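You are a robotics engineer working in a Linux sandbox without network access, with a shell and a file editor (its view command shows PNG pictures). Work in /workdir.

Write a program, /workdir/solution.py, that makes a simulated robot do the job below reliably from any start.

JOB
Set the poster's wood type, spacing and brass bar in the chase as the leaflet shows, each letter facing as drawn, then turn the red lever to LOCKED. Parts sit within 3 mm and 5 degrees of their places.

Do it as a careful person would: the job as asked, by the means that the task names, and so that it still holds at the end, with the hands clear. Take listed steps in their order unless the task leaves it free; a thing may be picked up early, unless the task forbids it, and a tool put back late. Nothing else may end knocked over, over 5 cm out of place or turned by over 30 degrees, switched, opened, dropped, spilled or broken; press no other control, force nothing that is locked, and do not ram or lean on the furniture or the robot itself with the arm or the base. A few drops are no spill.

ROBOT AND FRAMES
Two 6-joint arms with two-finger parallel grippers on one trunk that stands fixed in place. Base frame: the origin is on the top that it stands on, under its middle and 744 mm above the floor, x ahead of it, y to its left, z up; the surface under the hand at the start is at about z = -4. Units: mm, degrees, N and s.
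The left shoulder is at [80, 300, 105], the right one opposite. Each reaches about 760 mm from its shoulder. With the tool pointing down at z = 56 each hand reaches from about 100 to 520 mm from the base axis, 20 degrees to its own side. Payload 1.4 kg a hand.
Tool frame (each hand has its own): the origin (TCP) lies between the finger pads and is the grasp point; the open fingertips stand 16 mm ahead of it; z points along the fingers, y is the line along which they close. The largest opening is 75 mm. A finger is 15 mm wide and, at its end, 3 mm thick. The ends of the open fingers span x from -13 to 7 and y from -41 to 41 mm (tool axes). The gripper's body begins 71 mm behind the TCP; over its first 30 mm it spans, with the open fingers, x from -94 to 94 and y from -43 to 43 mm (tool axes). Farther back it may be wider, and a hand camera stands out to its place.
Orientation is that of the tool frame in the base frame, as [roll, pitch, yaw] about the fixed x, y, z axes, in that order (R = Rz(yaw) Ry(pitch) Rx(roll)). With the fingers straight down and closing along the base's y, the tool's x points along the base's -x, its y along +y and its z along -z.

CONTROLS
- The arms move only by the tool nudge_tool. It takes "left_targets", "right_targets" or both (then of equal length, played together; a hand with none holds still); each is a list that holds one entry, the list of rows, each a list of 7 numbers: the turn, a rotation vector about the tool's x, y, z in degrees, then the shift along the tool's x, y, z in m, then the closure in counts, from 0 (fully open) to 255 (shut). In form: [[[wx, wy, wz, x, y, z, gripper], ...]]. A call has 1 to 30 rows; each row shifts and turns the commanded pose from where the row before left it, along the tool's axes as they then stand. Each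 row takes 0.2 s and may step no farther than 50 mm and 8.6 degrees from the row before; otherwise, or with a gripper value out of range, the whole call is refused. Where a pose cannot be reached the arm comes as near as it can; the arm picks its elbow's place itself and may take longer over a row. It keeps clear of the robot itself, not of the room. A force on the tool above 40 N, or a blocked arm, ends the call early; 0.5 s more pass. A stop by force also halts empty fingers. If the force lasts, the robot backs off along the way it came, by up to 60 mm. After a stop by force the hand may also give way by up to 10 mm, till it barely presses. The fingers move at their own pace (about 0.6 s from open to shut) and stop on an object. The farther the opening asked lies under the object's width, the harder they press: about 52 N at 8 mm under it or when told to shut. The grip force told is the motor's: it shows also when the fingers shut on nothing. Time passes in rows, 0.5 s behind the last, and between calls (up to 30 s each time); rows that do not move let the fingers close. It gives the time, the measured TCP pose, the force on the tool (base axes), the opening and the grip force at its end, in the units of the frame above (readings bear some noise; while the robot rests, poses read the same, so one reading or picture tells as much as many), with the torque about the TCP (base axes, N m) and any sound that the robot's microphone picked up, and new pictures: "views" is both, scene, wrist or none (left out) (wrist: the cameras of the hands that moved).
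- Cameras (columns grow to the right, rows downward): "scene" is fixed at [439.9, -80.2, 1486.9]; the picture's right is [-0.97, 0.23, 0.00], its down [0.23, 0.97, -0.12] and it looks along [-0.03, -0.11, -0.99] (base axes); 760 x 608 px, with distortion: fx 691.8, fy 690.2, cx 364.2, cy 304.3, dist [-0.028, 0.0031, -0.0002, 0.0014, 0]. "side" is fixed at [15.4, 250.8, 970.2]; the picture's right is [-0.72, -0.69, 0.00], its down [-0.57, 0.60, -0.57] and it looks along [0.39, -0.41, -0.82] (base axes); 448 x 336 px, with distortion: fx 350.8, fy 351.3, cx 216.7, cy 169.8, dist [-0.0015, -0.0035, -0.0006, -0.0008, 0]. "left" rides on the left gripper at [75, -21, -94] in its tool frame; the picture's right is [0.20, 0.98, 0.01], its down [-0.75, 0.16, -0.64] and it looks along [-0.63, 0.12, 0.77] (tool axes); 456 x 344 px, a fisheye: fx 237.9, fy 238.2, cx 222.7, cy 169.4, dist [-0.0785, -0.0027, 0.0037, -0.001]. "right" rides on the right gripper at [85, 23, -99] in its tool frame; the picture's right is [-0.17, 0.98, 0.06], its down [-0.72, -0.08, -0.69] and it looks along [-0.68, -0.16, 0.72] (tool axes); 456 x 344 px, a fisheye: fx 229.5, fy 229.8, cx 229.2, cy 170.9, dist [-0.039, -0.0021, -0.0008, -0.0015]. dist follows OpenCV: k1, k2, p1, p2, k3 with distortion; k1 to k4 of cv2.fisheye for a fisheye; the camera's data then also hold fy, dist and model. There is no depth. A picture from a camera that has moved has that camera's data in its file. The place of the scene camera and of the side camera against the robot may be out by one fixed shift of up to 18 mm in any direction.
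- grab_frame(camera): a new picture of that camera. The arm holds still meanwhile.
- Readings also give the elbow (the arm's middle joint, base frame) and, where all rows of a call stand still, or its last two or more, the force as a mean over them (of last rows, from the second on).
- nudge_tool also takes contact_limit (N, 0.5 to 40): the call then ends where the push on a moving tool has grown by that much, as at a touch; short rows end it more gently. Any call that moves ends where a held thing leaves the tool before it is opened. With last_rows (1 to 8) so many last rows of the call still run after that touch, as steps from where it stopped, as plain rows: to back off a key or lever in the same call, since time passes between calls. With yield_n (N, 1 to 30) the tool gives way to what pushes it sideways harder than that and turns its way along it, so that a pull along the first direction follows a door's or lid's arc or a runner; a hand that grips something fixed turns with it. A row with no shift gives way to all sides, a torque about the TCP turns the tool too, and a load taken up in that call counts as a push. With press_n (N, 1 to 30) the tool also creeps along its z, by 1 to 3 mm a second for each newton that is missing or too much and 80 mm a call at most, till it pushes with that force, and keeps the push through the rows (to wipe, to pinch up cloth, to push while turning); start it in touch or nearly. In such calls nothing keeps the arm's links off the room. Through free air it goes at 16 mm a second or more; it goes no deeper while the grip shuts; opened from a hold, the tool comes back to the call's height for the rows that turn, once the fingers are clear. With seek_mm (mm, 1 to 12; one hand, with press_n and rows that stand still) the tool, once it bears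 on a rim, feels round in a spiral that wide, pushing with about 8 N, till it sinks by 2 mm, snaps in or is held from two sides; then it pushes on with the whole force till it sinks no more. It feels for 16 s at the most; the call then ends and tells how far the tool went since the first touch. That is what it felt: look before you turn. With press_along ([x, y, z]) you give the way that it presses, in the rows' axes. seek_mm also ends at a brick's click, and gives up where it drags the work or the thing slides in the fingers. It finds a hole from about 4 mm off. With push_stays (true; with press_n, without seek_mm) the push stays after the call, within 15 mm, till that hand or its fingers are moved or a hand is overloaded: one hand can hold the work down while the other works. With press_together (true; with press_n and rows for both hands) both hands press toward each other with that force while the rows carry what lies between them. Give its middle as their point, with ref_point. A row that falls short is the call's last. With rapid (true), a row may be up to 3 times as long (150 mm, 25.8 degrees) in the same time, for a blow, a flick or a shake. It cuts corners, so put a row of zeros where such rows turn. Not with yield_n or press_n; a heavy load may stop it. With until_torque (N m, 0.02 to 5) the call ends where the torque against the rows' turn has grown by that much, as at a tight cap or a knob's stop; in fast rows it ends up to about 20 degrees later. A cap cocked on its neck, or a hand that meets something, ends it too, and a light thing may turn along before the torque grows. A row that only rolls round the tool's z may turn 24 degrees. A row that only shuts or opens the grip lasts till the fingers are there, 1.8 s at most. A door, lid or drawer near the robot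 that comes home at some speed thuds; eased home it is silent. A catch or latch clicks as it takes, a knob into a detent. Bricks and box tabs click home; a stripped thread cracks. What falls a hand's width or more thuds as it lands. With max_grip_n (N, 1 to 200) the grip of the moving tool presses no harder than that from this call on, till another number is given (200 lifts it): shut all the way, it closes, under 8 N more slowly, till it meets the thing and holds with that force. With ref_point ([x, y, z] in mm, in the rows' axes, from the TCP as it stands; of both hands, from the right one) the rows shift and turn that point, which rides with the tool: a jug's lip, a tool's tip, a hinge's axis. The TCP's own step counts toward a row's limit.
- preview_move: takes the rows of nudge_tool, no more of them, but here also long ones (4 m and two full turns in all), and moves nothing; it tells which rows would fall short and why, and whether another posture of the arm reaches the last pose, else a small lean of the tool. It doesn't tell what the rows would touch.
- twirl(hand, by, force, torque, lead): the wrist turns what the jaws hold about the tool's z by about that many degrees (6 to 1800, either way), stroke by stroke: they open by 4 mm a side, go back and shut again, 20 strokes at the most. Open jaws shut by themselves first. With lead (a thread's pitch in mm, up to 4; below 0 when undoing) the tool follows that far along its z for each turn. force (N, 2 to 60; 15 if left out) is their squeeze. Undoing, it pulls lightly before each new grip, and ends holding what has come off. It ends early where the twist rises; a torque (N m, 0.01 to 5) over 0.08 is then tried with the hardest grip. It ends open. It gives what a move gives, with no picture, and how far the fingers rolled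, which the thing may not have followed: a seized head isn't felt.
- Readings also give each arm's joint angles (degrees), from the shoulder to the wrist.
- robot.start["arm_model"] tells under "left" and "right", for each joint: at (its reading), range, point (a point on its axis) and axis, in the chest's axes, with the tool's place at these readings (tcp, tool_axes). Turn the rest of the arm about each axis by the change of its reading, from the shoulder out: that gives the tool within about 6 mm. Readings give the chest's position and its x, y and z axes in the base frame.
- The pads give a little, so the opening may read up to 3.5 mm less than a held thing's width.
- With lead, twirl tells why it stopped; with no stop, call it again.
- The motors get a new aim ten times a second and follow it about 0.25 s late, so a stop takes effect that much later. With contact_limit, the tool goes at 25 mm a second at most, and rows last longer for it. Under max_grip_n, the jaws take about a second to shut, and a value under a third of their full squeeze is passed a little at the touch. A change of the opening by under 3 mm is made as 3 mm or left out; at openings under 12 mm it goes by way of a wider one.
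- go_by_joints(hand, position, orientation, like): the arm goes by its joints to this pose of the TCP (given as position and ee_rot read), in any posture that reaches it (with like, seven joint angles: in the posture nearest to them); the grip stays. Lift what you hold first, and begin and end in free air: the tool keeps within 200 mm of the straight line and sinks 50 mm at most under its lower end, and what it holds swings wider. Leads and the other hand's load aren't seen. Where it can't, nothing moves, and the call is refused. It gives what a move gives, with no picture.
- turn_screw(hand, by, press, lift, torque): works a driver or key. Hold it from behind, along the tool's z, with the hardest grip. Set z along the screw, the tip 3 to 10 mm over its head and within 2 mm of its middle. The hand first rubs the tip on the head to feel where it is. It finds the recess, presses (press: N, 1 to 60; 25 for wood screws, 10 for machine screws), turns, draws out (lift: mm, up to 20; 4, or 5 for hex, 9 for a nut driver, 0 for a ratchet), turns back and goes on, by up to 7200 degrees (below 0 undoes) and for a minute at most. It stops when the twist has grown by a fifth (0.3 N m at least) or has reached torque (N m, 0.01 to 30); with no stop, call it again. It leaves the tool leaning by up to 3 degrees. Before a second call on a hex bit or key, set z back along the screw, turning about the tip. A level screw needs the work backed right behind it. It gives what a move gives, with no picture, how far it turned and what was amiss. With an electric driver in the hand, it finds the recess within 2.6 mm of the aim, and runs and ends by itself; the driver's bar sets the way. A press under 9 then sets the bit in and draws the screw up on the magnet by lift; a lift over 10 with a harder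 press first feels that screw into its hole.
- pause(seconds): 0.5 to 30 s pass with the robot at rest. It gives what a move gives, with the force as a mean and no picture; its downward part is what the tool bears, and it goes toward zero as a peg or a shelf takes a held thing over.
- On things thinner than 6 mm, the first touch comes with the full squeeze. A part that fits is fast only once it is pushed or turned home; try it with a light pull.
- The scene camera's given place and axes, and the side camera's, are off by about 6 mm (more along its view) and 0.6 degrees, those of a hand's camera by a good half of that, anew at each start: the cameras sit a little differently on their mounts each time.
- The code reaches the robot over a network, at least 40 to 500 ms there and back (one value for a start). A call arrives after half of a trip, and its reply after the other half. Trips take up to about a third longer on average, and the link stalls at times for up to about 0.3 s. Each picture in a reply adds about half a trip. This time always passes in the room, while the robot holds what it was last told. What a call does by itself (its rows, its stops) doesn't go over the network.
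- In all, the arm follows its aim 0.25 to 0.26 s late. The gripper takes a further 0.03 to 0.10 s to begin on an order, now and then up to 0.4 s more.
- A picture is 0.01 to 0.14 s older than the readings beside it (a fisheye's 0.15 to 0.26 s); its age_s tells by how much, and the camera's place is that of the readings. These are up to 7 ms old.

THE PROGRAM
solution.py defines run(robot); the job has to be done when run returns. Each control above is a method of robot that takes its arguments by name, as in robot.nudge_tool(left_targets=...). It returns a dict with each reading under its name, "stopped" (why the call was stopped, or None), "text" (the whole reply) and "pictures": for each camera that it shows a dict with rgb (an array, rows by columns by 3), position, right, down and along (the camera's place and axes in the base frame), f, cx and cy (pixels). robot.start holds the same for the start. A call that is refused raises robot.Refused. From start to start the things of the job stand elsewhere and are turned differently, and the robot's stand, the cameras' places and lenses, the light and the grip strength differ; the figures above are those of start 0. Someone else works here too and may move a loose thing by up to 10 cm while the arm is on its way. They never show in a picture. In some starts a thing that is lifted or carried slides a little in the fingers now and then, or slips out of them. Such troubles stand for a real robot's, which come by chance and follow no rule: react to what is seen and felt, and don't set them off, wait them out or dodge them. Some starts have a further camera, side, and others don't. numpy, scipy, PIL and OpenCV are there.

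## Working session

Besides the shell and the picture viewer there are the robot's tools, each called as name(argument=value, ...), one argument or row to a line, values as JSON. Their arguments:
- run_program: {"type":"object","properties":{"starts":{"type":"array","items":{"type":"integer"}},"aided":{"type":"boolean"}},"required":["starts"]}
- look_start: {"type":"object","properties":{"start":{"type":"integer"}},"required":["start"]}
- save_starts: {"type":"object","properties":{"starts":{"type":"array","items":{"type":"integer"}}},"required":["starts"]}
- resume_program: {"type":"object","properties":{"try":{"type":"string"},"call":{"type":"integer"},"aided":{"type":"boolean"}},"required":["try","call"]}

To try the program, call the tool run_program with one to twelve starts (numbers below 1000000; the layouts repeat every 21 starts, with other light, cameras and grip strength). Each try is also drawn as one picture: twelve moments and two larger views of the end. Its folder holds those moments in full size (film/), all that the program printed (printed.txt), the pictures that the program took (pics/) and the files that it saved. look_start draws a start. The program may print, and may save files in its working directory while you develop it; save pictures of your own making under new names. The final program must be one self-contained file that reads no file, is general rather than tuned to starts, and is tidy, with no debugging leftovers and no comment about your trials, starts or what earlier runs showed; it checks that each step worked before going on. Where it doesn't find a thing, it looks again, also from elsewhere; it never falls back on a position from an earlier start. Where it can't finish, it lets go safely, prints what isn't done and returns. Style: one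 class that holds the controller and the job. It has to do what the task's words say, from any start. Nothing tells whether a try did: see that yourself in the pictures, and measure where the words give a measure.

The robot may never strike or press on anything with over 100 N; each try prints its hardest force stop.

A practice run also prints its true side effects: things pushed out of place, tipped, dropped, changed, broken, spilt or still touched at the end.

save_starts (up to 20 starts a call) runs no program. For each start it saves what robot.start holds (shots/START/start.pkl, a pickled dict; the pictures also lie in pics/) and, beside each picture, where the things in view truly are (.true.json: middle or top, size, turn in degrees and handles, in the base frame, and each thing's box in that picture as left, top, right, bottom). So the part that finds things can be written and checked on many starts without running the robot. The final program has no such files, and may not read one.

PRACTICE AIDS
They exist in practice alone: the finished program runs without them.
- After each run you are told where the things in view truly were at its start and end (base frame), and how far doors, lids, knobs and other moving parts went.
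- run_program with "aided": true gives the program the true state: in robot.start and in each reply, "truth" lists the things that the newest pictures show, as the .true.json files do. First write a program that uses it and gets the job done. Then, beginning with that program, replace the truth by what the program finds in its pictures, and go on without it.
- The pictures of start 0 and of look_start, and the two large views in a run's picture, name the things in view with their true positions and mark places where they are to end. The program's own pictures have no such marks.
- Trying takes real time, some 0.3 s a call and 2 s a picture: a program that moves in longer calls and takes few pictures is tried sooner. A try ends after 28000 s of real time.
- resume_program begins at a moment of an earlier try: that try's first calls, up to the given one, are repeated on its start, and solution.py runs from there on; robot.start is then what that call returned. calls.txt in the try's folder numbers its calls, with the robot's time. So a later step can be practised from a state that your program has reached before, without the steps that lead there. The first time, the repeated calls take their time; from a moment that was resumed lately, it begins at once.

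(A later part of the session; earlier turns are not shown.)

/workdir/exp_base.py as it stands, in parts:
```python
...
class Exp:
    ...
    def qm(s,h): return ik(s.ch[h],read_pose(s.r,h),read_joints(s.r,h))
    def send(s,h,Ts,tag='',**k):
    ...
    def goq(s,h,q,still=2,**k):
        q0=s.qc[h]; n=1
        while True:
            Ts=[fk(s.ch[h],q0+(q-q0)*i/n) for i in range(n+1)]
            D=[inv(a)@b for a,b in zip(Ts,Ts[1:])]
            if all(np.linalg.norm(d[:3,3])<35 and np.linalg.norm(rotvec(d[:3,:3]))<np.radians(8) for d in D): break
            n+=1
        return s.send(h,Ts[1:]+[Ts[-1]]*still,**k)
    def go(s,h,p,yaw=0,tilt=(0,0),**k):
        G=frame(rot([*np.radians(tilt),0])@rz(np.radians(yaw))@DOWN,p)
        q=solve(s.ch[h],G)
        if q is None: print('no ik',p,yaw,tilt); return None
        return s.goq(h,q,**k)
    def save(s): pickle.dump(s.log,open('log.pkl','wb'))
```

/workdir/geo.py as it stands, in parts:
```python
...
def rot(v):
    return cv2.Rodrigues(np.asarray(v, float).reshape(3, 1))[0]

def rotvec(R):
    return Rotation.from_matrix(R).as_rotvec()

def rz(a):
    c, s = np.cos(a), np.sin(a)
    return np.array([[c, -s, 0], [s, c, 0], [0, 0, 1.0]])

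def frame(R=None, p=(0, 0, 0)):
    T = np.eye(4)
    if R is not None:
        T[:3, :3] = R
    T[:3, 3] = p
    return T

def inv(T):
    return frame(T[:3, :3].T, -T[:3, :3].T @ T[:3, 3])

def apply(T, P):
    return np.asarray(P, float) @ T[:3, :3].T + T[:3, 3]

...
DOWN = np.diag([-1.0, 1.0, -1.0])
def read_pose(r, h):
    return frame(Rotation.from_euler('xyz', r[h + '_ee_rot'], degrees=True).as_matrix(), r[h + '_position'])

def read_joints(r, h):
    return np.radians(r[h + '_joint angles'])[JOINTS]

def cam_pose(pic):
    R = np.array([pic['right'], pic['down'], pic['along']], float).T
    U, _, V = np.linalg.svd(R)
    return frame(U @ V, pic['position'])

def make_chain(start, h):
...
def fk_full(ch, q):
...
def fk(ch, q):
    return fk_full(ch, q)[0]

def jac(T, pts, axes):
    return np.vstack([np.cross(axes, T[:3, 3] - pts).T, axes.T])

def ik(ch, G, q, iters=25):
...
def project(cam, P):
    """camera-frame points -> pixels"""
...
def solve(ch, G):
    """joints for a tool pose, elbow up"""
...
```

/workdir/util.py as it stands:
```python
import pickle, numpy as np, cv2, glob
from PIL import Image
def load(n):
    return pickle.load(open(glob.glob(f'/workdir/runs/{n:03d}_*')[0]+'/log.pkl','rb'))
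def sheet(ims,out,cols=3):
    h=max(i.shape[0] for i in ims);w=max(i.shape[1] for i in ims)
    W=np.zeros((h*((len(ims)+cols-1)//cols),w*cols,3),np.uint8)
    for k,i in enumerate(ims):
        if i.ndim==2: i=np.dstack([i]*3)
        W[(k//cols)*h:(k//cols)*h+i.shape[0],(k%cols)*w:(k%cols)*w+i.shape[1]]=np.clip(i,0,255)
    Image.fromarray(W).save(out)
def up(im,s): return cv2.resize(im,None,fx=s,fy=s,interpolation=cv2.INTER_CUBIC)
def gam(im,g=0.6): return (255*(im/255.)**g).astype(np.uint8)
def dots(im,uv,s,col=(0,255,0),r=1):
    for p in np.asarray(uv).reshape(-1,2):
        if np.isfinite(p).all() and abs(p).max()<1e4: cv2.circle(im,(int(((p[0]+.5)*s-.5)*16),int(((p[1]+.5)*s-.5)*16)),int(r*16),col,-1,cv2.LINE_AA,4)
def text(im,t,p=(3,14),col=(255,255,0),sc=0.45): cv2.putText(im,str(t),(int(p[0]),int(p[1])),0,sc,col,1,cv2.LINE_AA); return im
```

View /workdir/v/a.png

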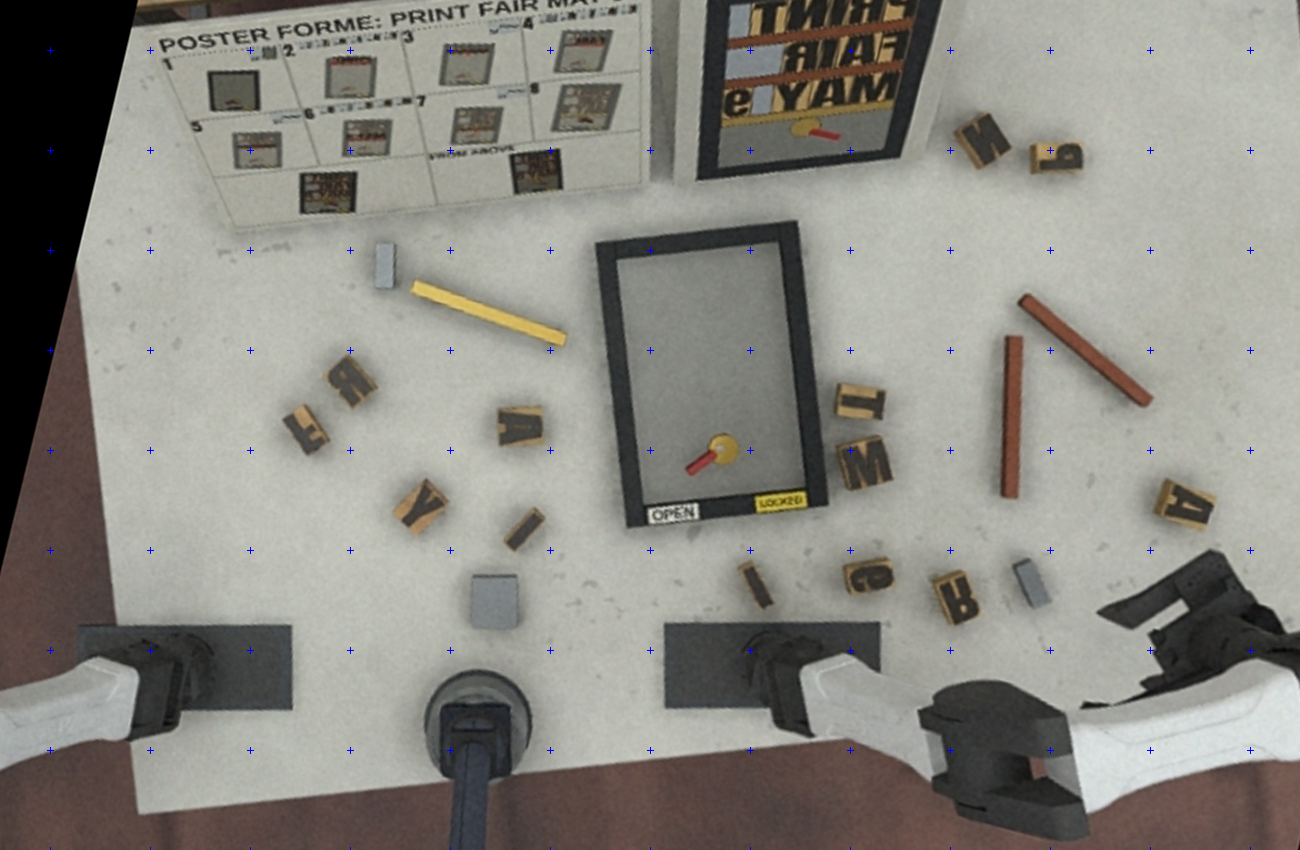

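```bash
cd /workdir; cat > a2.py <<'EOF'
from util import *; from geo import *
from scipy.optimize import least_squares
from scipy.ndimage import map_coordinates, gaussian_filter1d
def grip_mask(ims):
    g=np.percentile(np.array([cv2.GaussianBlur(i.mean(2),(0,0),1) for i in ims]),90,axis=0)
    return cv2.dilate((g<105).astype(np.uint8),np.ones((5,5),np.uint8))>0
# edge id: side k (0 far,1 left,2 near,3 right), outer flag, low flag, param t
N=np.array([[1,0,0],[0,1,0],[-1,0,0],[0,-1,0.]])
def pts(g,ids):
    a,b,wa,wb,h,z0=g
    k,outer,low,t=ids[:,0].astype(int),ids[:,1],ids[:,2],ids[:,3]
    n=N[k]; tt=N[(k+1)%4]
    A=a+outer*wa; B=b+outer*wb
    d=np.where(k%2==0,A,B); l=np.where(k%2==0,B,A)
    P=n*d[:,None]+tt*(l*t)[:,None]; P[:,2]=np.where(low>0,z0*outer,h)
    return P,tt,n*(2*outer-1)[:,None]
def ids_for(g,c):
    a,b,wa,wb,h,z0=g; out=[]
    for k in range(4):
        for outer in (0,1):
            d=(a+outer*wa) if k%2==0 else (b+outer*wb)
            vis=(c@N[k]-d)*(2*outer-1)>0
            for t in np.linspace(-.9,.9,30 if k%2==0 else 44):
                if k==2 and abs(t)>0.22 and not vis: continue
                out.append((k,outer,vis,t))
    return np.array(out,float)
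def measure(pic,gray,mask,T,g,rng):
    ids=ids_for(g,T[:3,3]); P,t,n=pts(g,ids); Ti=inv(T)
    u=project(pic,apply(Ti,P)); ut=project(pic,apply(Ti,P+t*.1))-u; un=project(pic,apply(Ti,P+n*.1))-u
    nn=np.c_[-ut[:,1],ut[:,0]]; nn/=np.linalg.norm(nn,axis=1)[:,None]; nn*=np.sign((nn*un).sum(1))[:,None]
    s=np.arange(-rng-3,rng+3.01,.5); tn=np.c_[-nn[:,1],nn[:,0]]
    Q=u[:,None,None]+nn[:,None,None]*s[None,:,None,None]+tn[:,None,None]*np.array([-1,0,1.])[None,None,:,None]
    pr=map_coordinates(gray,[Q[...,1],Q[...,0]],order=1).mean(2)
    bad=map_coordinates(mask.astype(float),[Q[...,1],Q[...,0]],order=0,cval=1).max(2)>0
    from scipy.ndimage import maximum_filter1d
    bad=maximum_filter1d(bad,9,axis=1)
    d=gaussian_filter1d(pr,1.6,axis=1,order=1)*2
    dark=np.roll(pr,5,axis=1)<85
    sc=np.where(bad|~dark,0,d); sc[:,:6]=0; sc[:,-6:]=0
    i=np.clip(sc.argmax(1),1,len(s)-2); r=np.arange(len(i))
    y0,y1,y2=d[r,i-1],d[r,i],d[r,i+1]
    ok=(sc[r,i]>8)&(y1>=y0)&(y1>=y2)&~bad[:,len(s)//2]
    off=s[i]+.5*.5*(y0-y2)/(y0-2*y1+y2-1e-9)
    return ids[ok],(u+nn*off[:,None])[ok],nn[ok]
def dT(x): return frame(rot(x[3:]),x[:3])
def res(pic,T,g,m,bias=0):
    return ((project(pic,apply(inv(T),pts(g,m[0])[0]))-m[1])*m[2]).sum(1)+bias
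def fit(pic,mask,T,g,rngs=(25,16,8,4,3)):
    gray=pic['rgb'].astype(float).mean(2); T0=T; x=np.zeros(6)
    for rng in rngs:
        m=measure(pic,gray,mask,T,g,rng)
        x=least_squares(lambda x:np.r_[res(pic,T0@dT(x),g,m),x[:3]/20,x[3:]/.15],x,loss='cauchy',f_scale=max(rng/6,.5),x_scale=[1,1,1,.005,.005,.005]).x
        T=T0@dT(x)
    return T,m
if __name__=='__main__':
    L=load(4); C=[l for l in L if l['tag']=='cal']; pics=[l['r']['pictures']['right'] for l in C]
    mask=grip_mask([p['rgb'] for p in pics])
    W=frame(rz(np.radians(6)),[355,-236,-2]); g=np.array([124,82.5,19,19,16,0.]); bias=0
    Ts=[inv(W)@cam_pose(p) for p in pics]
    for it in range(3):
        F=[fit(p,mask,T,g,(25,16,8,4,3) if it==0 else (8,4,3)) for p,T in zip(pics,Ts)]
        Ts=[f[0] for f in F]
        from scipy.sparse import lil_matrix
        ns=np.cumsum([0]+[len(f[1][0]) for f in F])
        def fun(x): return np.concatenate([res(p,f[0]@dT(x[7+6*i:13+6*i]),x[:6],f[1],x[6]) for i,(p,f) in enumerate(zip(pics,F))])
        x=np.r_[g,bias,np.zeros(6*len(F))]
        for k in range(6):
            r=fun(x); J=np.zeros((len(r),len(x)))
            for j in range(7): d=np.zeros(len(x)); d[j]=1e-4; J[:,j]=(fun(x+d)-r)/1e-4
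            for j in range(6):
                d=np.zeros(len(x)); d[7+j::6]=1e-5; c=(fun(x+d)-r)/1e-5
                for i in range(len(F)): J[ns[i]:ns[i+1],7+6*i+j]=c[ns[i]:ns[i+1]]
            w=1/(1+(r/.5)**2); H=J.T@(J*w[:,None])+1e-6*np.eye(len(x)); H[1,1]+=1e9
            x-=np.linalg.solve(H,J.T@(w*r))
        g=x[:6];bias=x[6]; Ts=[T@dT(x[7+6*i:13+6*i]) for i,T in enumerate(Ts)]
        print(np.round(x[:7],2),np.median(abs(r)))
    print([ (len(f[1][0]),round(float(np.mean(abs(res(p,T,g,f[1],bias))<.7)),2)) for p,T,f in zip(pics,Ts,F)])
    pickle.dump((Ts,g,bias,[f[1] for f in F]),open('cal4.pkl','wb'))
    for l,p,T in list(zip(C,pics,Ts))[:12]:
        D=W@T@inv(cam_pose(p)); tool=read_pose(l['r'],'right')
        print(np.round(np.degrees(l['qm'])),np.round((D@tool)[:3,3]-tool[:3,3],1),np.round(np.degrees(rotvec(D[:3,:3])),2))
EOF
time python3 a2.py
```

```text
[124.64  82.5   19.25  19.32  14.68  -1.38  -0.17] 0.08937011713885282
[124.64  82.5   19.25  19.32  14.68  -1.46  -0.17] 0.09079261130632807
[124.64  82.5   19.25  19.32  14.68  -1.46  -0.17] 0.09052030606816072
[(189, 0.83), (162, 0.99), (186, 1.0), (178, 1.0), (172, 1.0), (184, 1.0), (243, 1.0), (210, 1.0), (212, 0.99), (201, 1.0), (224, 1.0), (128, 1.0), (208, 1.0), (216, 1.0), (198, 1.0), (220, 1.0), (194, 1.0), (193, 1.0), (249, 1.0), (219, 1.0), (208, 1.0), (219, 1.0), (222, 1.0), (178, 1.0), (165, 1.0), (233, 1.0), (197, 1.0), (221, 1.0), (178, 1.0), (236, 1.0), (167, 1.0), (218, 0.94), (224, 0.99), (210, 0.84), (180, 1.0), (188, 1.0), (219, 0.99), (176, 0.97), (167, 1.0), (218, 0.99), (205, 0.98), (177, 1.0), (236, 1.0), (176, 1.0)]
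[ 23.   8. 108.  64.  90. 104.] [-4.4  3.1 -2.9] [-0.92  2.86  2.19]
[ 18.   5. 114.  54.  91.  10.] [-6.1 -4.3 -2. ] [-0.73  2.5   2.27]
[ 8. 19. 87. 74. 90.  0.] [-4.3 -0.9  0.3] [-0.22  2.43  2.44]
[ -0.  26.  80.  83.  72. -10.] [-2.5 -1.1  1. ] [0.83 1.34 2.16]
[  8.  13. 103.  65.  90.  -0.] [-3.7 -3.3 -0.2] [0.31 2.57 2.18]
[ 25.  13.  84.  81.  90. -73.] [ 5.7 -5.9 -2.8] [-0.77  2.45  2.12]
[ 27.  -0. 100.  80.  90.  -1.] [-1.9 -7.9 -0.5] [-0.87  2.3   2.22]
[18. 24. 91. 74. 80.  9.] [-2.9 -4.7  2.6] [-0.07  1.77  2.4 ]
[ 21.  -4. 120.  64.  90. 103.] [-4.2  3.6 -3.4] [-0.87  2.81  2.16]
[  7.  20.  99.  73.  80. -34.] [ 1.4 -3.5  1.3] [0.59 1.71 2.2 ]
[ 16.  -3. 108.  75.  90. -59.] [ 2.9 -5.6 -1.5] [0.09 2.33 2.06]
[ 29.  10. 107.  73.  92.  48.] [-3.4 -3.6  1.2] [-0.78  2.4   2.13]
real	0m5.617s
user	0m6.783s
sys	0m0.234s
```

```bash
cd /workdir; cat > a3.py <<'EOF'
from a2 import *
np.set_printoptions(suppress=True,linewidth=200,precision=2)
L=load(4); C=[l for l in L if l['tag']=='cal']; pics=[l['r']['pictures']['right'] for l in C]
Ts,g,bias,ms=pickle.load(open('cal4.pkl','rb'))
ch=make_chain(L[0]['r'],'right')
Ms=[inv(read_pose(l['r'],'right'))@cam_pose(p) for l,p in zip(C,pics)]
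print('mount',np.mean([m[:3,3] for m in Ms],0),np.std([m[:3,3] for m in Ms],0))
M=frame(Rotation.from_matrix([m[:3,:3] for m in Ms]).mean().as_matrix(),np.mean([m[:3,3] for m in Ms],0))
Q=np.array([ik(ch,cam_pose(p)@inv(M),l['qm']) for l,p in zip(C,pics)])
print('q vs read',np.degrees(np.std(Q-np.array([read_joints(l['r'],'right') for l in C]),0)),np.degrees(np.mean(Q-np.array([read_joints(l['r'],'right') for l in C]),0)))
dirs=np.sign(np.diff(np.vstack([L[3]['qm'],Q]),axis=0))
def grav(q):
    T,p,a=fk_full(ch,q)
    ms=[(1,1.4,(p[1]+p[2])/2),(2,1.0,(p[2]+p[3])/2),(3,.47,p[4]),(4,.4,p[5]),(5,.7,apply(T,[-30,0,-110]))]
    return np.array([sum(m*9.81e-3*np.cross(c-p[j],[0,0,-1])@a[j] for k,m,c in ms if k>=j) for j in range(6)])
G=np.array([grav(q) for q in Q]); print(G.mean(0),G.std(0))
def model(x,use):
    W=frame(rz(x[3])@rot([x[5]*use[3],x[6]*use[3],0]),x[:3]); s=x[4]; Mm=M@dT(np.r_[x[7:10],np.radians(x[10:13])]); out=[]
    for q,T,d,gg in zip(Q,Ts,dirs,G):
        dq=x[13:19]+use[0]*x[19:25]*gg+use[1]*x[25:31]*d+use[2]*x[31:37]*np.tanh(gg/.05)
        A=fk(ch,q+np.radians(dq)); B=W@frame(T[:3,:3],T[:3,3]*s)@inv(Mm)
        out.append(np.r_[B[:3,3]-A[:3,3],np.degrees(rotvec(B[:3,:3]@A[:3,:3].T))])
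    return np.array(out)
x0=np.r_[355,-236,-2,.1,1,np.zeros(32)]
sg=np.r_[50,50,50,1,.1,.1,.1,3,3,3,.4,.4,.4,[3]*6,[2]*6,[1]*12]
for use in [(0,0,0,0),(1,0,0,0),(0,1,0,0),(0,0,1,0),(1,1,0,0),(1,0,1,0),(1,1,1,0),(1,1,1,1)]:
    r=least_squares(lambda x:np.r_[(model(x,use)/[.3,.3,.3,.1,.1,.1]).ravel(),(x-x0)/sg],x0,x_scale=sg,loss='soft_l1',max_nfev=15)
    e=model(r.x,use); print(use,e.std(0),1.48*np.median(abs(e),0)); 
    if sum(use)>=2: print('   ',r.x[:7],r.x[7:13],'\n   ',r.x[13:19],r.x[19:25],r.x[25:31],r.x[31:])
EOF
time python3 a3.py
```

```text
mount [ 85.59  23.5  -97.71] [0.15 0.16 0.15]
q vs read [0.04 0.05 0.06 0.05 0.04 0.05] [ 0.04  0.02 -0.05  0.09  0.07  0.04]
[ 0.    6.4   5.2   0.14  0.01 -0.  ] [0.   1.56 0.22 0.2  0.09 0.01]
(0, 0, 0, 0) [2.45 2.05 0.74 0.2  0.26 0.18] [2.16 1.94 0.82 0.18 0.79 0.24]
(1, 0, 0, 0) [1.7  1.5  0.79 0.19 0.17 0.18] [1.63 1.57 0.8  0.16 0.2  0.23]
(0, 1, 0, 0) [2.15 1.79 0.71 0.2  0.24 0.08] [2.13 1.85 0.62 0.19 0.26 0.07]
(0, 0, 1, 0) [2.23 2.   0.82 0.16 0.21 0.17] [2.12 2.01 0.86 0.18 0.39 0.23]
(1, 1, 0, 0) [1.22 0.86 0.7  0.18 0.14 0.08] [1.08 0.73 0.63 0.16 0.14 0.08]
    [ 340.27 -240.18    2.83    0.11    1.     -0.     -0.  ] [-3.93 -3.37 -4.23 -0.1  -0.21 -0.03] 
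    [ 0.07 -1.22 -0.36  2.47 -0.44 -2.62] [-0.    0.07  0.22  0.56  0.15  0.01] [-0.2  -0.03 -0.03 -0.08 -0.1  -0.06] [0. 0. 0. 0. 0. 0.]
(1, 0, 1, 0) [1.66 1.51 0.77 0.18 0.18 0.17] [1.58 1.43 0.76 0.15 0.16 0.22]
    [ 342.07 -238.83   -0.87    0.1     0.98   -0.     -0.  ] [-2.3  -1.48 -1.7  -0.02 -0.12 -0.04] 
    [ 0.04 -0.61  0.02  0.93 -0.38 -2.26] [-0.    0.02  0.37  0.3   0.02  0.04] [-0.  0. -0.  0.  0. -0.] [-0.   -0.07  0.    0.17  0.07  0.17]
(1, 1, 1, 0) [1.12 0.79 0.68 0.18 0.14 0.08] [1.12 0.65 0.64 0.16 0.13 0.08]
    [ 340.09 -240.16    3.12    0.11    1.     -0.      0.  ] [-3.85 -3.43 -4.19 -0.07 -0.19 -0.03] 
    [ 0.09 -1.14 -0.1   2.51 -0.42 -2.58] [ 0.    0.07  0.16  0.39 -0.    0.  ] [-0.2  -0.02  0.01 -0.07 -0.11 -0.06] [-0.   -0.13 -0.01  0.09  0.06  0.  ]
(1, 1, 1, 1) [3.52 3.32 0.65 0.33 0.33 0.09] [2.9  2.82 1.39 0.26 0.32 0.08]
    [ 346.5  -237.01   -4.83    0.08    0.98   -0.     -0.  ] [-0.39 -0.15 -0.17 -0.   -0.01 -0.01] 
    [-0.02  0.03  0.1   0.28 -0.19 -0.68] [-0.   -0.05  0.37  0.09 -0.01  0.  ] [-0.14 -0.02 -0.02 -0.04 -0.01 -0.04] [ 0.    0.    0.01  0.08 -0.    0.01]
real	0m16.813s
user	0m20.534s
sys	0m0.056s
```

```bash
cd /workdir; sed -i "s/,loss='soft_l1',max_nfev=15/,method='lm'/" a3.py; time python3 a3.py
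```

```text
mount [ 85.59  23.5  -97.71] [0.15 0.16 0.15]
q vs read [0.04 0.05 0.06 0.05 0.04 0.05] [ 0.04  0.02 -0.05  0.09  0.07  0.04]
[ 0.    6.4   5.2   0.14  0.01 -0.  ] [0.   1.56 0.22 0.2  0.09 0.01]
(0, 0, 0, 0) [0.58 0.74 0.56 0.18 0.18 0.19] [0.59 0.83 0.63 0.16 0.16 0.23]
(1, 0, 0, 0) [0.51 0.69 0.51 0.18 0.12 0.17] [0.53 0.78 0.61 0.19 0.12 0.22]
(0, 1, 0, 0) [0.38 0.4  0.51 0.18 0.15 0.07] [0.34 0.42 0.6  0.13 0.13 0.06]
(0, 0, 1, 0) [0.58 0.71 0.54 0.17 0.14 0.17] [0.54 0.79 0.64 0.16 0.14 0.2 ]
(1, 1, 0, 0) [0.39 0.39 0.5  0.18 0.11 0.06] [0.32 0.47 0.46 0.15 0.08 0.05]
    [ 343.18 -239.05    5.8     0.11    1.      0.      0.  ] [-2.91 -1.67 -6.66 -0.18 -0.18 -0.06] 
    [ 0.01 -0.46 -0.14  2.89 -0.44 -2.41] [0.   0.03 0.01 0.47 0.27 0.85] [-0.16 -0.01  0.02 -0.05 -0.04 -0.06] [0. 0. 0. 0. 0. 0.]
(1, 0, 1, 0) [0.51 0.68 0.52 0.17 0.12 0.17] [0.58 0.8  0.6  0.17 0.13 0.2 ]
    [ 341.88 -239.42    3.69    0.11    1.      0.      0.  ] [-2.81 -2.54 -6.3  -0.16 -0.2  -0.05] 
    [ 0.01 -0.68  0.63  2.56 -0.45 -2.42] [ 0.    0.04 -0.05  0.72 -0.42  0.11] [0. 0. 0. 0. 0. 0.] [ 0.   -0.08  0.07  0.02  0.1   0.36]
(1, 1, 1, 0) [0.39 0.38 0.51 0.17 0.11 0.06] [0.3  0.38 0.46 0.14 0.1  0.05]
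    [ 343.3  -239.03    5.76    0.11    1.      0.      0.  ] [-2.92 -1.6  -6.75 -0.16 -0.18 -0.05] 
    [ 0.   -0.38 -0.22  2.84 -0.44 -2.4 ] [ 0.    0.03  0.03  0.31 -0.78  0.17] [-0.16 -0.01  0.02 -0.06 -0.04 -0.06] [ 0.   -0.04 -0.02  0.05  0.14  0.04]
(1, 1, 1, 1) [0.33 0.27 0.41 0.11 0.1  0.06] [0.27 0.25 0.42 0.11 0.08 0.07]
    [ 341.07 -238.11   -0.07    0.11    1.      0.      0.02] [-2.97 -2.34 -6.04 -0.17 -0.18 -0.05] 
    [-0.02  0.48 -0.41  2.83 -0.8  -2.49] [0.   0.03 0.07 0.42 0.52 0.31] [-0.17 -0.03  0.01 -0.06 -0.05 -0.06] [ 0.    0.05 -0.05  0.03  0.04  0.03]
real	0m20.983s
user	0m21.123s
sys	0m0.040s
```

```bash
cd /workdir; cat > a4.py <<'EOF'
import json,numpy as np
from scipy.optimize import linprog
obs=[]
for s in range(11):
    for t in json.load(open(f'shots/{s}/pics/000_scene.true.json'))['things']:
        n=t['name'].replace('poster letter ','')
        if len(n)==1: names=[n,'body','high']
        elif 'reglet' in n: names=['reglen','regw','low']
        else: names=[n[:4],'body','low']
        for a,v in zip(names,t['size']): obs.append((s,a,v))
K=sorted({o[1] for o in obs}); A=[];b=[]
for s,a,v in obs:
    r=np.zeros(11+len(K)); r[s]=1; r[11+K.index(a)]=1
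    A+= [r,-r]; b+=[np.log(v+.5),-np.log(v-.5)]
E=np.zeros((1,11+len(K))); E[0,11+K.index('body')]=1
for i,n in enumerate(list(range(11))+K):
    c=np.zeros(11+len(K)); c[i]=1
    lo=linprog(c,A,b,E,[np.log(40)],bounds=(None,None)); hi=linprog(-c,A,b,E,[np.log(40)],bounds=(None,None))
    print(n,round(np.exp(lo.fun),3),round(np.exp(-hi.fun),3),end=' | ')
EOF
python3 a4.py
```

```text
0 1.138 1.149 | 1 1.037 1.051 | 2 1.021 1.035 | 3 1.113 1.128 | 4 0.977 0.987 | 5 1.021 1.037 | 6 1.138 1.149 | 7 1.075 1.088 | 8 0.987 1.001 | 9 1.088 1.099 | 10 1.063 1.079 | a 32.356 32.825 | body 40.0 40.0 | f 22.529 22.921 | high 21.782 22.418 | i 14.005 14.253 | low 14.005 14.253 | m 39.448 40.0 | n 30.892 31.325 | narr 16.4 16.709 | p 25.287 25.823 | r 28.075 28.571 | reglen 142.278 143.736 | regw 11.896 12.135 | t 26.835 27.126 | wide 44.598 45.275 | y 29.461 29.885 | 
```

```bash
cd /workdir; cat > a5.py <<'EOF'
from a2 import *
L=load(4); ch=make_chain(L[0]['r'],'right')
A=[l for l in L[1:] if 'right' in l['r']['pictures']]
dq=np.radians([ 0.01,-0.46+.2,-0.14+.05,2.89+.06,-0.44,-2.41]); dM=dT(np.r_[-2.91,-1.67,-6.66,np.radians([-0.18,-0.18,-0.06])])
def campose(l):
    p=l['r']['pictures']['right']
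    return fk(ch,l['qm']+dq)@inv(read_pose(l['r'],'right'))@cam_pose(p)@dM
mask=grip_mask([l['r']['pictures']['right']['rgb'] for l in A])
things=[t for t in L[0]['r']['truth'] if 'letter' in t['name']]+[dict(name='9',centre=[155,-393,8],yaw=-170)]
if __name__=='__main__':
  ims=[]
  for t in things:
    O=frame(rz(np.radians(t['yaw'])),[*t['centre'][:2],26])
    X,Y=np.meshgrid(np.arange(-35,35,.33),np.arange(35,-35,-.33))
    P=apply(O,np.stack([X,Y,0*X],-1)); c=[]
    for l in A:
        p=l['r']['pictures']['right']; uv=project(p,apply(inv(campose(l)),P)).astype(np.float32)
        if cv2.remap(mask.astype(np.uint8),uv[50:-50,50:-50,0],uv[50:-50,50:-50,1],0,borderValue=1).any(): continue
        J=np.array([uv[100,110]-uv[100,100],uv[110,100]-uv[100,100]])
        c.append((np.linalg.svd(J)[1][1],cv2.remap(p['rgb'],uv[...,0],uv[...,1],cv2.INTER_CUBIC)))
    c.sort(key=lambda a:-a[0])
    ims+=[text(gam(a[1]),t['name'][-1]+' %.1f'%a[0]) for a in c[:2]]
  sheet(ims,'v/a.png',8)
EOF
python3 a5.py
```

```text
(no output)
```

View /workdir/v/a.png

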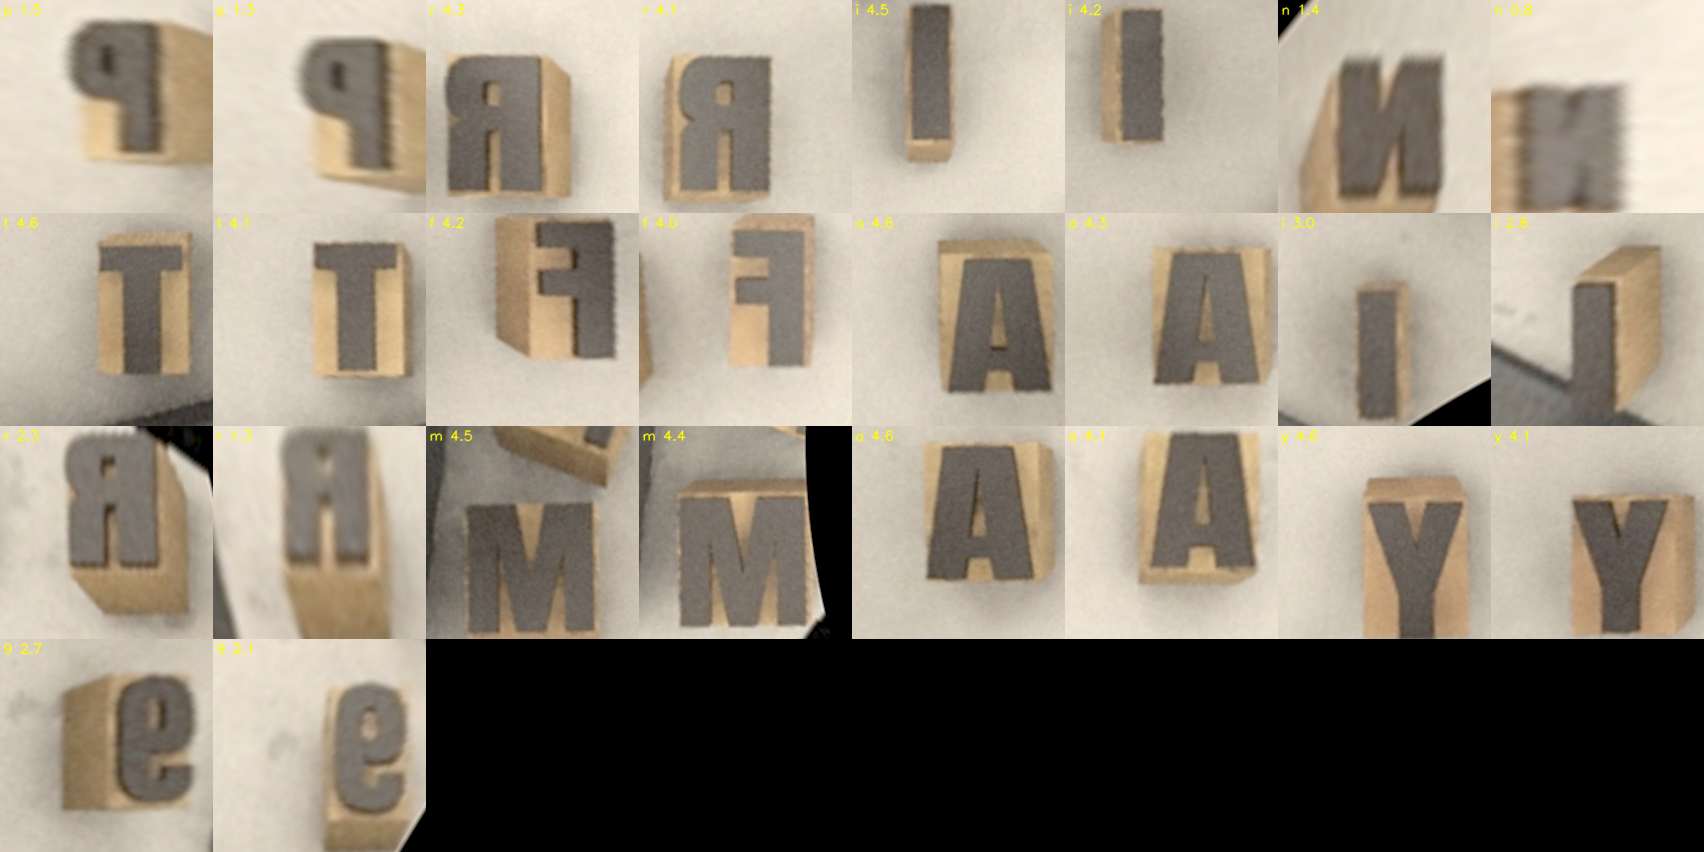

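```bash
cd /workdir; cat > a6.py <<'EOF'
from a2 import *
np.set_printoptions(suppress=True,linewidth=200,precision=2)
L=load(4); ch=make_chain(L[0]['r'],'right')
A=[l for l in L[1:] if l['h']=='right']
E=np.degrees([l['qm']-l['qc'] for l in A])
tau=[]
for l in A:
    J=jac(*fk_full(ch,l['qm'])); tau.append(J.T@np.r_[np.array(l['r']['right_ft_force'])/1000,l['r']['right_moment']])
tau=np.array(tau)
k=[np.polyfit(E[:18,j],tau[:18,j],1) for j in range(6)]; print(np.array(k).T*[[57.3],[1]])
im=np.full((1200,1500,3),255,np.uint8)
for j in range(6):
    y0=100+200*j; cv2.line(im,(0,y0),(1500,y0),(180,180,180))
    kp=[80,80,80,10,10,10][j]/57.3
    for s,c in ((E[:,j],(255,0,0)),(tau[:,j]/kp,(0,0,255))):
        cv2.polylines(im,[np.c_[np.arange(len(s))*8.5,y0-s*60].astype(np.int32)],False,c,1,cv2.LINE_AA)
sheet([im],'v/a.png',1)
D=np.array([np.r_[read_pose(l['r'],'right')[:3,3]-l['cmd'][:3,3],np.degrees(rotvec(read_pose(l['r'],'right')[:3,:3]@l['cmd'][:3,:3].T))] for l in A])
for i in range(0,len(A),12): print(i,A[i]['tag'],D[i:i+12].mean(0))
EOF
python3 a6.py
```

```text
[[ 38.17 -15.46  76.83 -31.75 -10.73   2.38]
 [  0.11   0.09   0.14   0.19  -0.01   0.02]]
0  [-0.54 -0.51  0.03 -0.12  0.14  0.13]
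12 cal [-0.13 -0.16 -0.72 -0.06  0.17  0.  ]
24 cal [-0.5  -0.07 -0.27 -0.16  0.11  0.  ]
36 cal [ 0.44 -0.48 -0.57 -0.14  0.21  0.12]
48 j0 [-0.52 -2.06 -0.19 -0.42  0.08 -0.02]
60 j0 [-0.34 -0.46  0.63 -0.25 -0.11  0.22]
72 j1 [ 1.74 -0.29 -2.45 -0.36  0.4   0.21]
84 j2 [ 0.81 -0.32 -3.12 -0.45  0.69  0.19]
96 j3 [ 0.45 -0.53 -3.55 -0.42  0.62  0.11]
108 j3 [-0.62 -0.04 -2.48 -0.16  0.88  0.11]
120 j4 [-0.27 -1.42 -2.59 -0.57  0.77  0.27]
132 j5 [-0.26 -1.05 -2.22 -0.5   0.73 -0.04]
144 poster letter r1 [ 1.82 -1.81 -2.46 -0.44  0.12 -0.15]
156 poster letter a8 [-0.16  0.19 -3.3  -0.1   0.44 -0.47]
168 poster letter y15 [ 3.74  2.41 -3.7  -0.19  0.06 -0.65]
```

View /workdir/v/a.png

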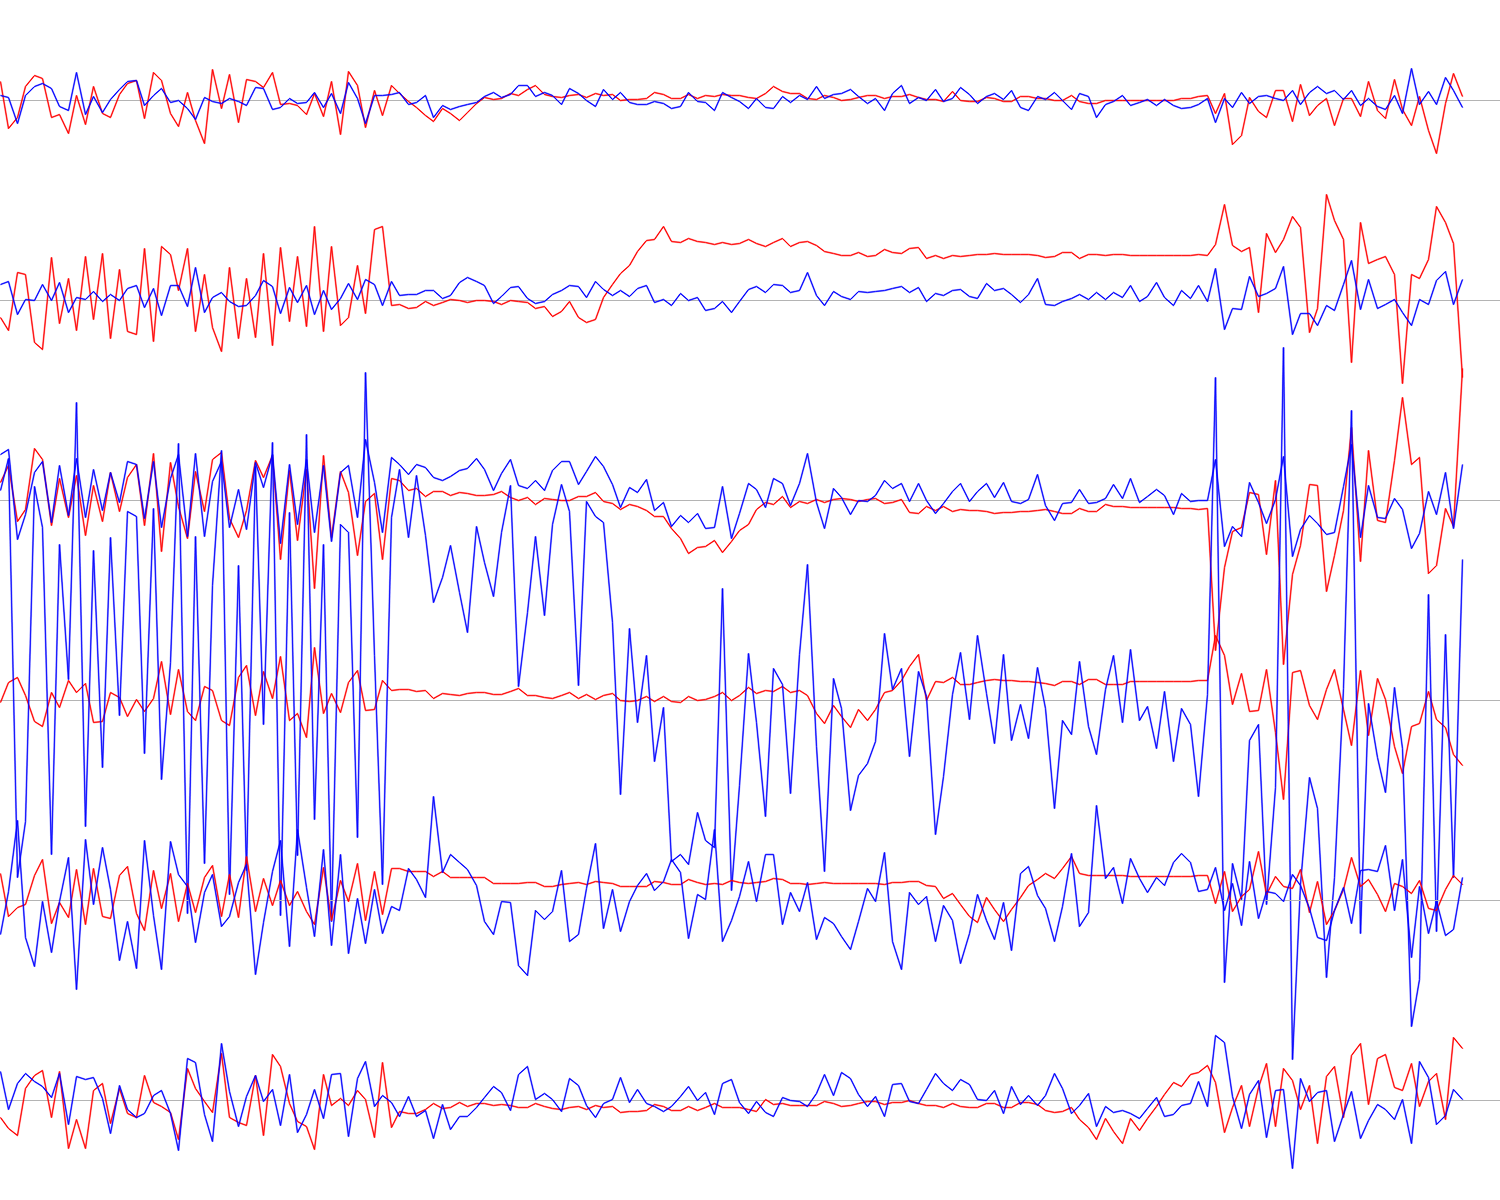

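```bash
cd /workdir; cat > e2.py <<'EOF'
def run(robot):
    e=Exp(robot); h='right'
    dq=np.radians([ 0.01,-0.26,-0.09,2.95,-0.44,-2.41])
    W=frame(rz(.11),[343.2,-239.05,5.8])
    def got(p,yaw=0,tilt=(0,0),**k):
        q=solve(e.ch[h],W@frame(rot([*np.radians(tilt),0])@rz(np.radians(yaw))@DOWN,p))
        if q is None: print('no ik'); return
        return e.goq(h,q-dq,**k)
    def step(d,n=1,**k): return e.send(h,[frame(None,np.array(d,float)*(i+1)/n)@e.cmd[h] for i in range(n)],**k)
    def probe(t):
        e.go(h,[280,-280,130],-20,tag='x'); e.go(h,[350,-220,90],10,tag='PROBE '+t)
    e.go(h,[170,-540,150],-30,tag='x')
    probe('0'); probe('0')
    for i in range(6): step([0,0,0],tag='x')
    probe('zeros')
    for i in range(8): step([0,0,1],tag='u')
    probe('up')
    for i in range(8): step([0,0,-1],tag='x')
    probe('down')
    for i in range(8): step([-1,0,0],tag='x')
    probe('back')
    for i in range(8): step([0,-1,0],tag='x')
    probe('side')
    e.g[h]=255
    got([20,0,32],90,tag='above',views='wrist')
    for i in range(14): step([0,0,-2],tag='d')
    step([0,0,0],tag='touch',views='wrist')
    step([0,0,40],3,tag='lift'); probe('touch')
    got([20,0,32],90,tag='above')
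    step([0,0,-30],15,tag='cl',contact_limit=4,views='wrist')
    step([0,0,40],3,tag='lift'); probe('contact')
    e.cmd[h]=read_pose(e.r,h); e.qc[h]=e.qm(h); probe('reset')
    got([20,-65,40],0,tag='above',views='both');got([20,-65,22],0,tag='above')
    for i in range(8): step([0,-5,0],tag='w')
    step([0,0,0],tag='wall',views='both')
    step([0,40,0],3,tag='back');step([0,0,60],3,tag='lift',views='both'); probe('wall')
    e.g[h]=0
    for p,yw,tl in (([-50,0,50],0,(0,0)),([-70,0,45],90,(0,0)),([-70,20,45],-90,(0,0)),([-80,-60,45],90,(30,0)),([-70,70,45],-90,(-30,0)),([-70,60,60],90,(-20,0))):
        got(p,yw,tl,tag='lever',views='wrist')
    got([0,0,120],tag='x')
    for nm,c in dict(nine=(155,-393),narrow=(142,-558),bar=(417,-12),p=(569,-585),n=(587,-511)).items():
        az=np.arctan2(c[1]+300,c[0]-60); u=np.array([np.cos(az),np.sin(az),0])
        for dy,z in ((0,75),(70,60),(-70,60)):
            yw=az+np.radians(dy); p=np.r_[c,z]+np.array([np.cos(yw),np.sin(yw),0])*(45 if c[0]<400 or dy else 0)+u*(40 if c[0]<200 else 0)
            for tl in (0,10,20,30):
                if e.go(h,p,np.degrees(yw),(tl*u[1],-tl*u[0]),tag='x '+nm,views='wrist') is not None: break
        e.go(h,[330,-330,130],0,tag='x')
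    e.go(h,[300,-110,90],0,tag='x')
    for g,yw in ((120,0),(0,90),(255,90),(255,0)):
        e.g[h]=g; e.go(h,[300,-110,90],yw,tag='x'); e.go('left',[300,-10,75],-90,(-45,0),tag='fing',views='wrist')
    e.save()
    print('.'*2500)
EOF
cat geo.py exp_base.py e2.py > solution.py
```

```text
(no output)
```

run_program(
  starts=[0],
)

```text
start 0: the program ran to its end; ended at 238 s after 128 calls; force stops 0; side effects: none; picture: runs/005_start0/film.png
truly, at the start (base frame, mm): poster letter p middle [569.0, -585.0, 8.0], turned -178.0 degrees; poster letter r middle [349.0, 126.0, 8.0], turned -49.0 degrees; poster letter i middle [199.0, -48.0, 8.0], turned 46.0 degrees; poster letter n middle [587.0, -511.0, 8.0], turned -57.0 degrees; poster letter t middle [326.0, -387.0, 8.0], turned 172.0 degrees; narrow spacing block middle [466.0, 90.0, 4.0], turned 88.0 degrees; reglet strip middle [376.0, -614.0, 4.0], turned -130.0 degrees; poster letter f middle [301.0, 171.0, 8.0], turned 124.0 degrees; poster letter a middle [303.0, -45.0, 8.0], turned -178.0 degrees; poster letter i middle [141.0, -281.0, 8.0], turned -63.0 degrees; poster letter r middle [128.0, -483.0, 8.0], turned 111.0 degrees; wide spacing block middle [126.0, -18.0, 4.0], turned 0.0 degrees; reglet strip middle [380.0, -496.0, 4.0], turned 178.0 degrees; poster letter m middle [264.0, -391.0, 8.0], turned -76.0 degrees; poster letter a middle [220.0, -712.0, 8.0], turned 159.0 degrees; poster letter y middle [222.0, 56.0, 8.0], turned -136.0 degrees
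truly, at the end (base frame, mm): poster letter p middle [569.0, -585.0, 8.0], turned -178.0 degrees; poster letter r middle [349.0, 126.0, 8.0], turned -49.0 degrees; poster letter i middle [199.0, -48.0, 8.0], turned 46.0 degrees; poster letter n middle [583.0, -517.0, 8.0], turned -58.0 degrees; poster letter t middle [326.0, -387.0, 8.0], turned 172.0 degrees; narrow spacing block middle [466.0, 90.0, 4.0], turned 88.0 degrees; reglet strip middle [376.0, -614.0, 4.0], turned -130.0 degrees; poster letter f middle [301.0, 171.0, 8.0], turned 124.0 degrees; poster letter a middle [303.0, -45.0, 8.0], turned -178.0 degrees; poster letter i middle [141.0, -281.0, 8.0], turned -63.0 degrees; poster letter r middle [128.0, -483.0, 8.0], turned 111.0 degrees; wide spacing block middle [126.0, -18.0, 4.0], turned 0.0 degrees; reglet strip middle [380.0, -496.0, 4.0], turned 178.0 degrees; poster letter m middle [264.0, -391.0, 8.0], turned -76.0 degrees; poster letter a middle [220.0, -712.0, 8.0], turned 159.0 degrees; poster letter y middle [222.0, 56.0, 8.0], turned -136.0 degrees
....................................................................................................................................................................................................................................................................................................................................................................................................................................................................................................................................................................................................................................................................................................................................................................................................................................................................................................................................................................................................................................................................................................................................................................................................................................................................................................................................................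...............................................................................................................................................................................................................................................................................................................................................................................................................................................................................................................................................................................................................................................................................................................................................................................................................................................................................................................................................................................................................................................................................................................................................................................................................................................
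```

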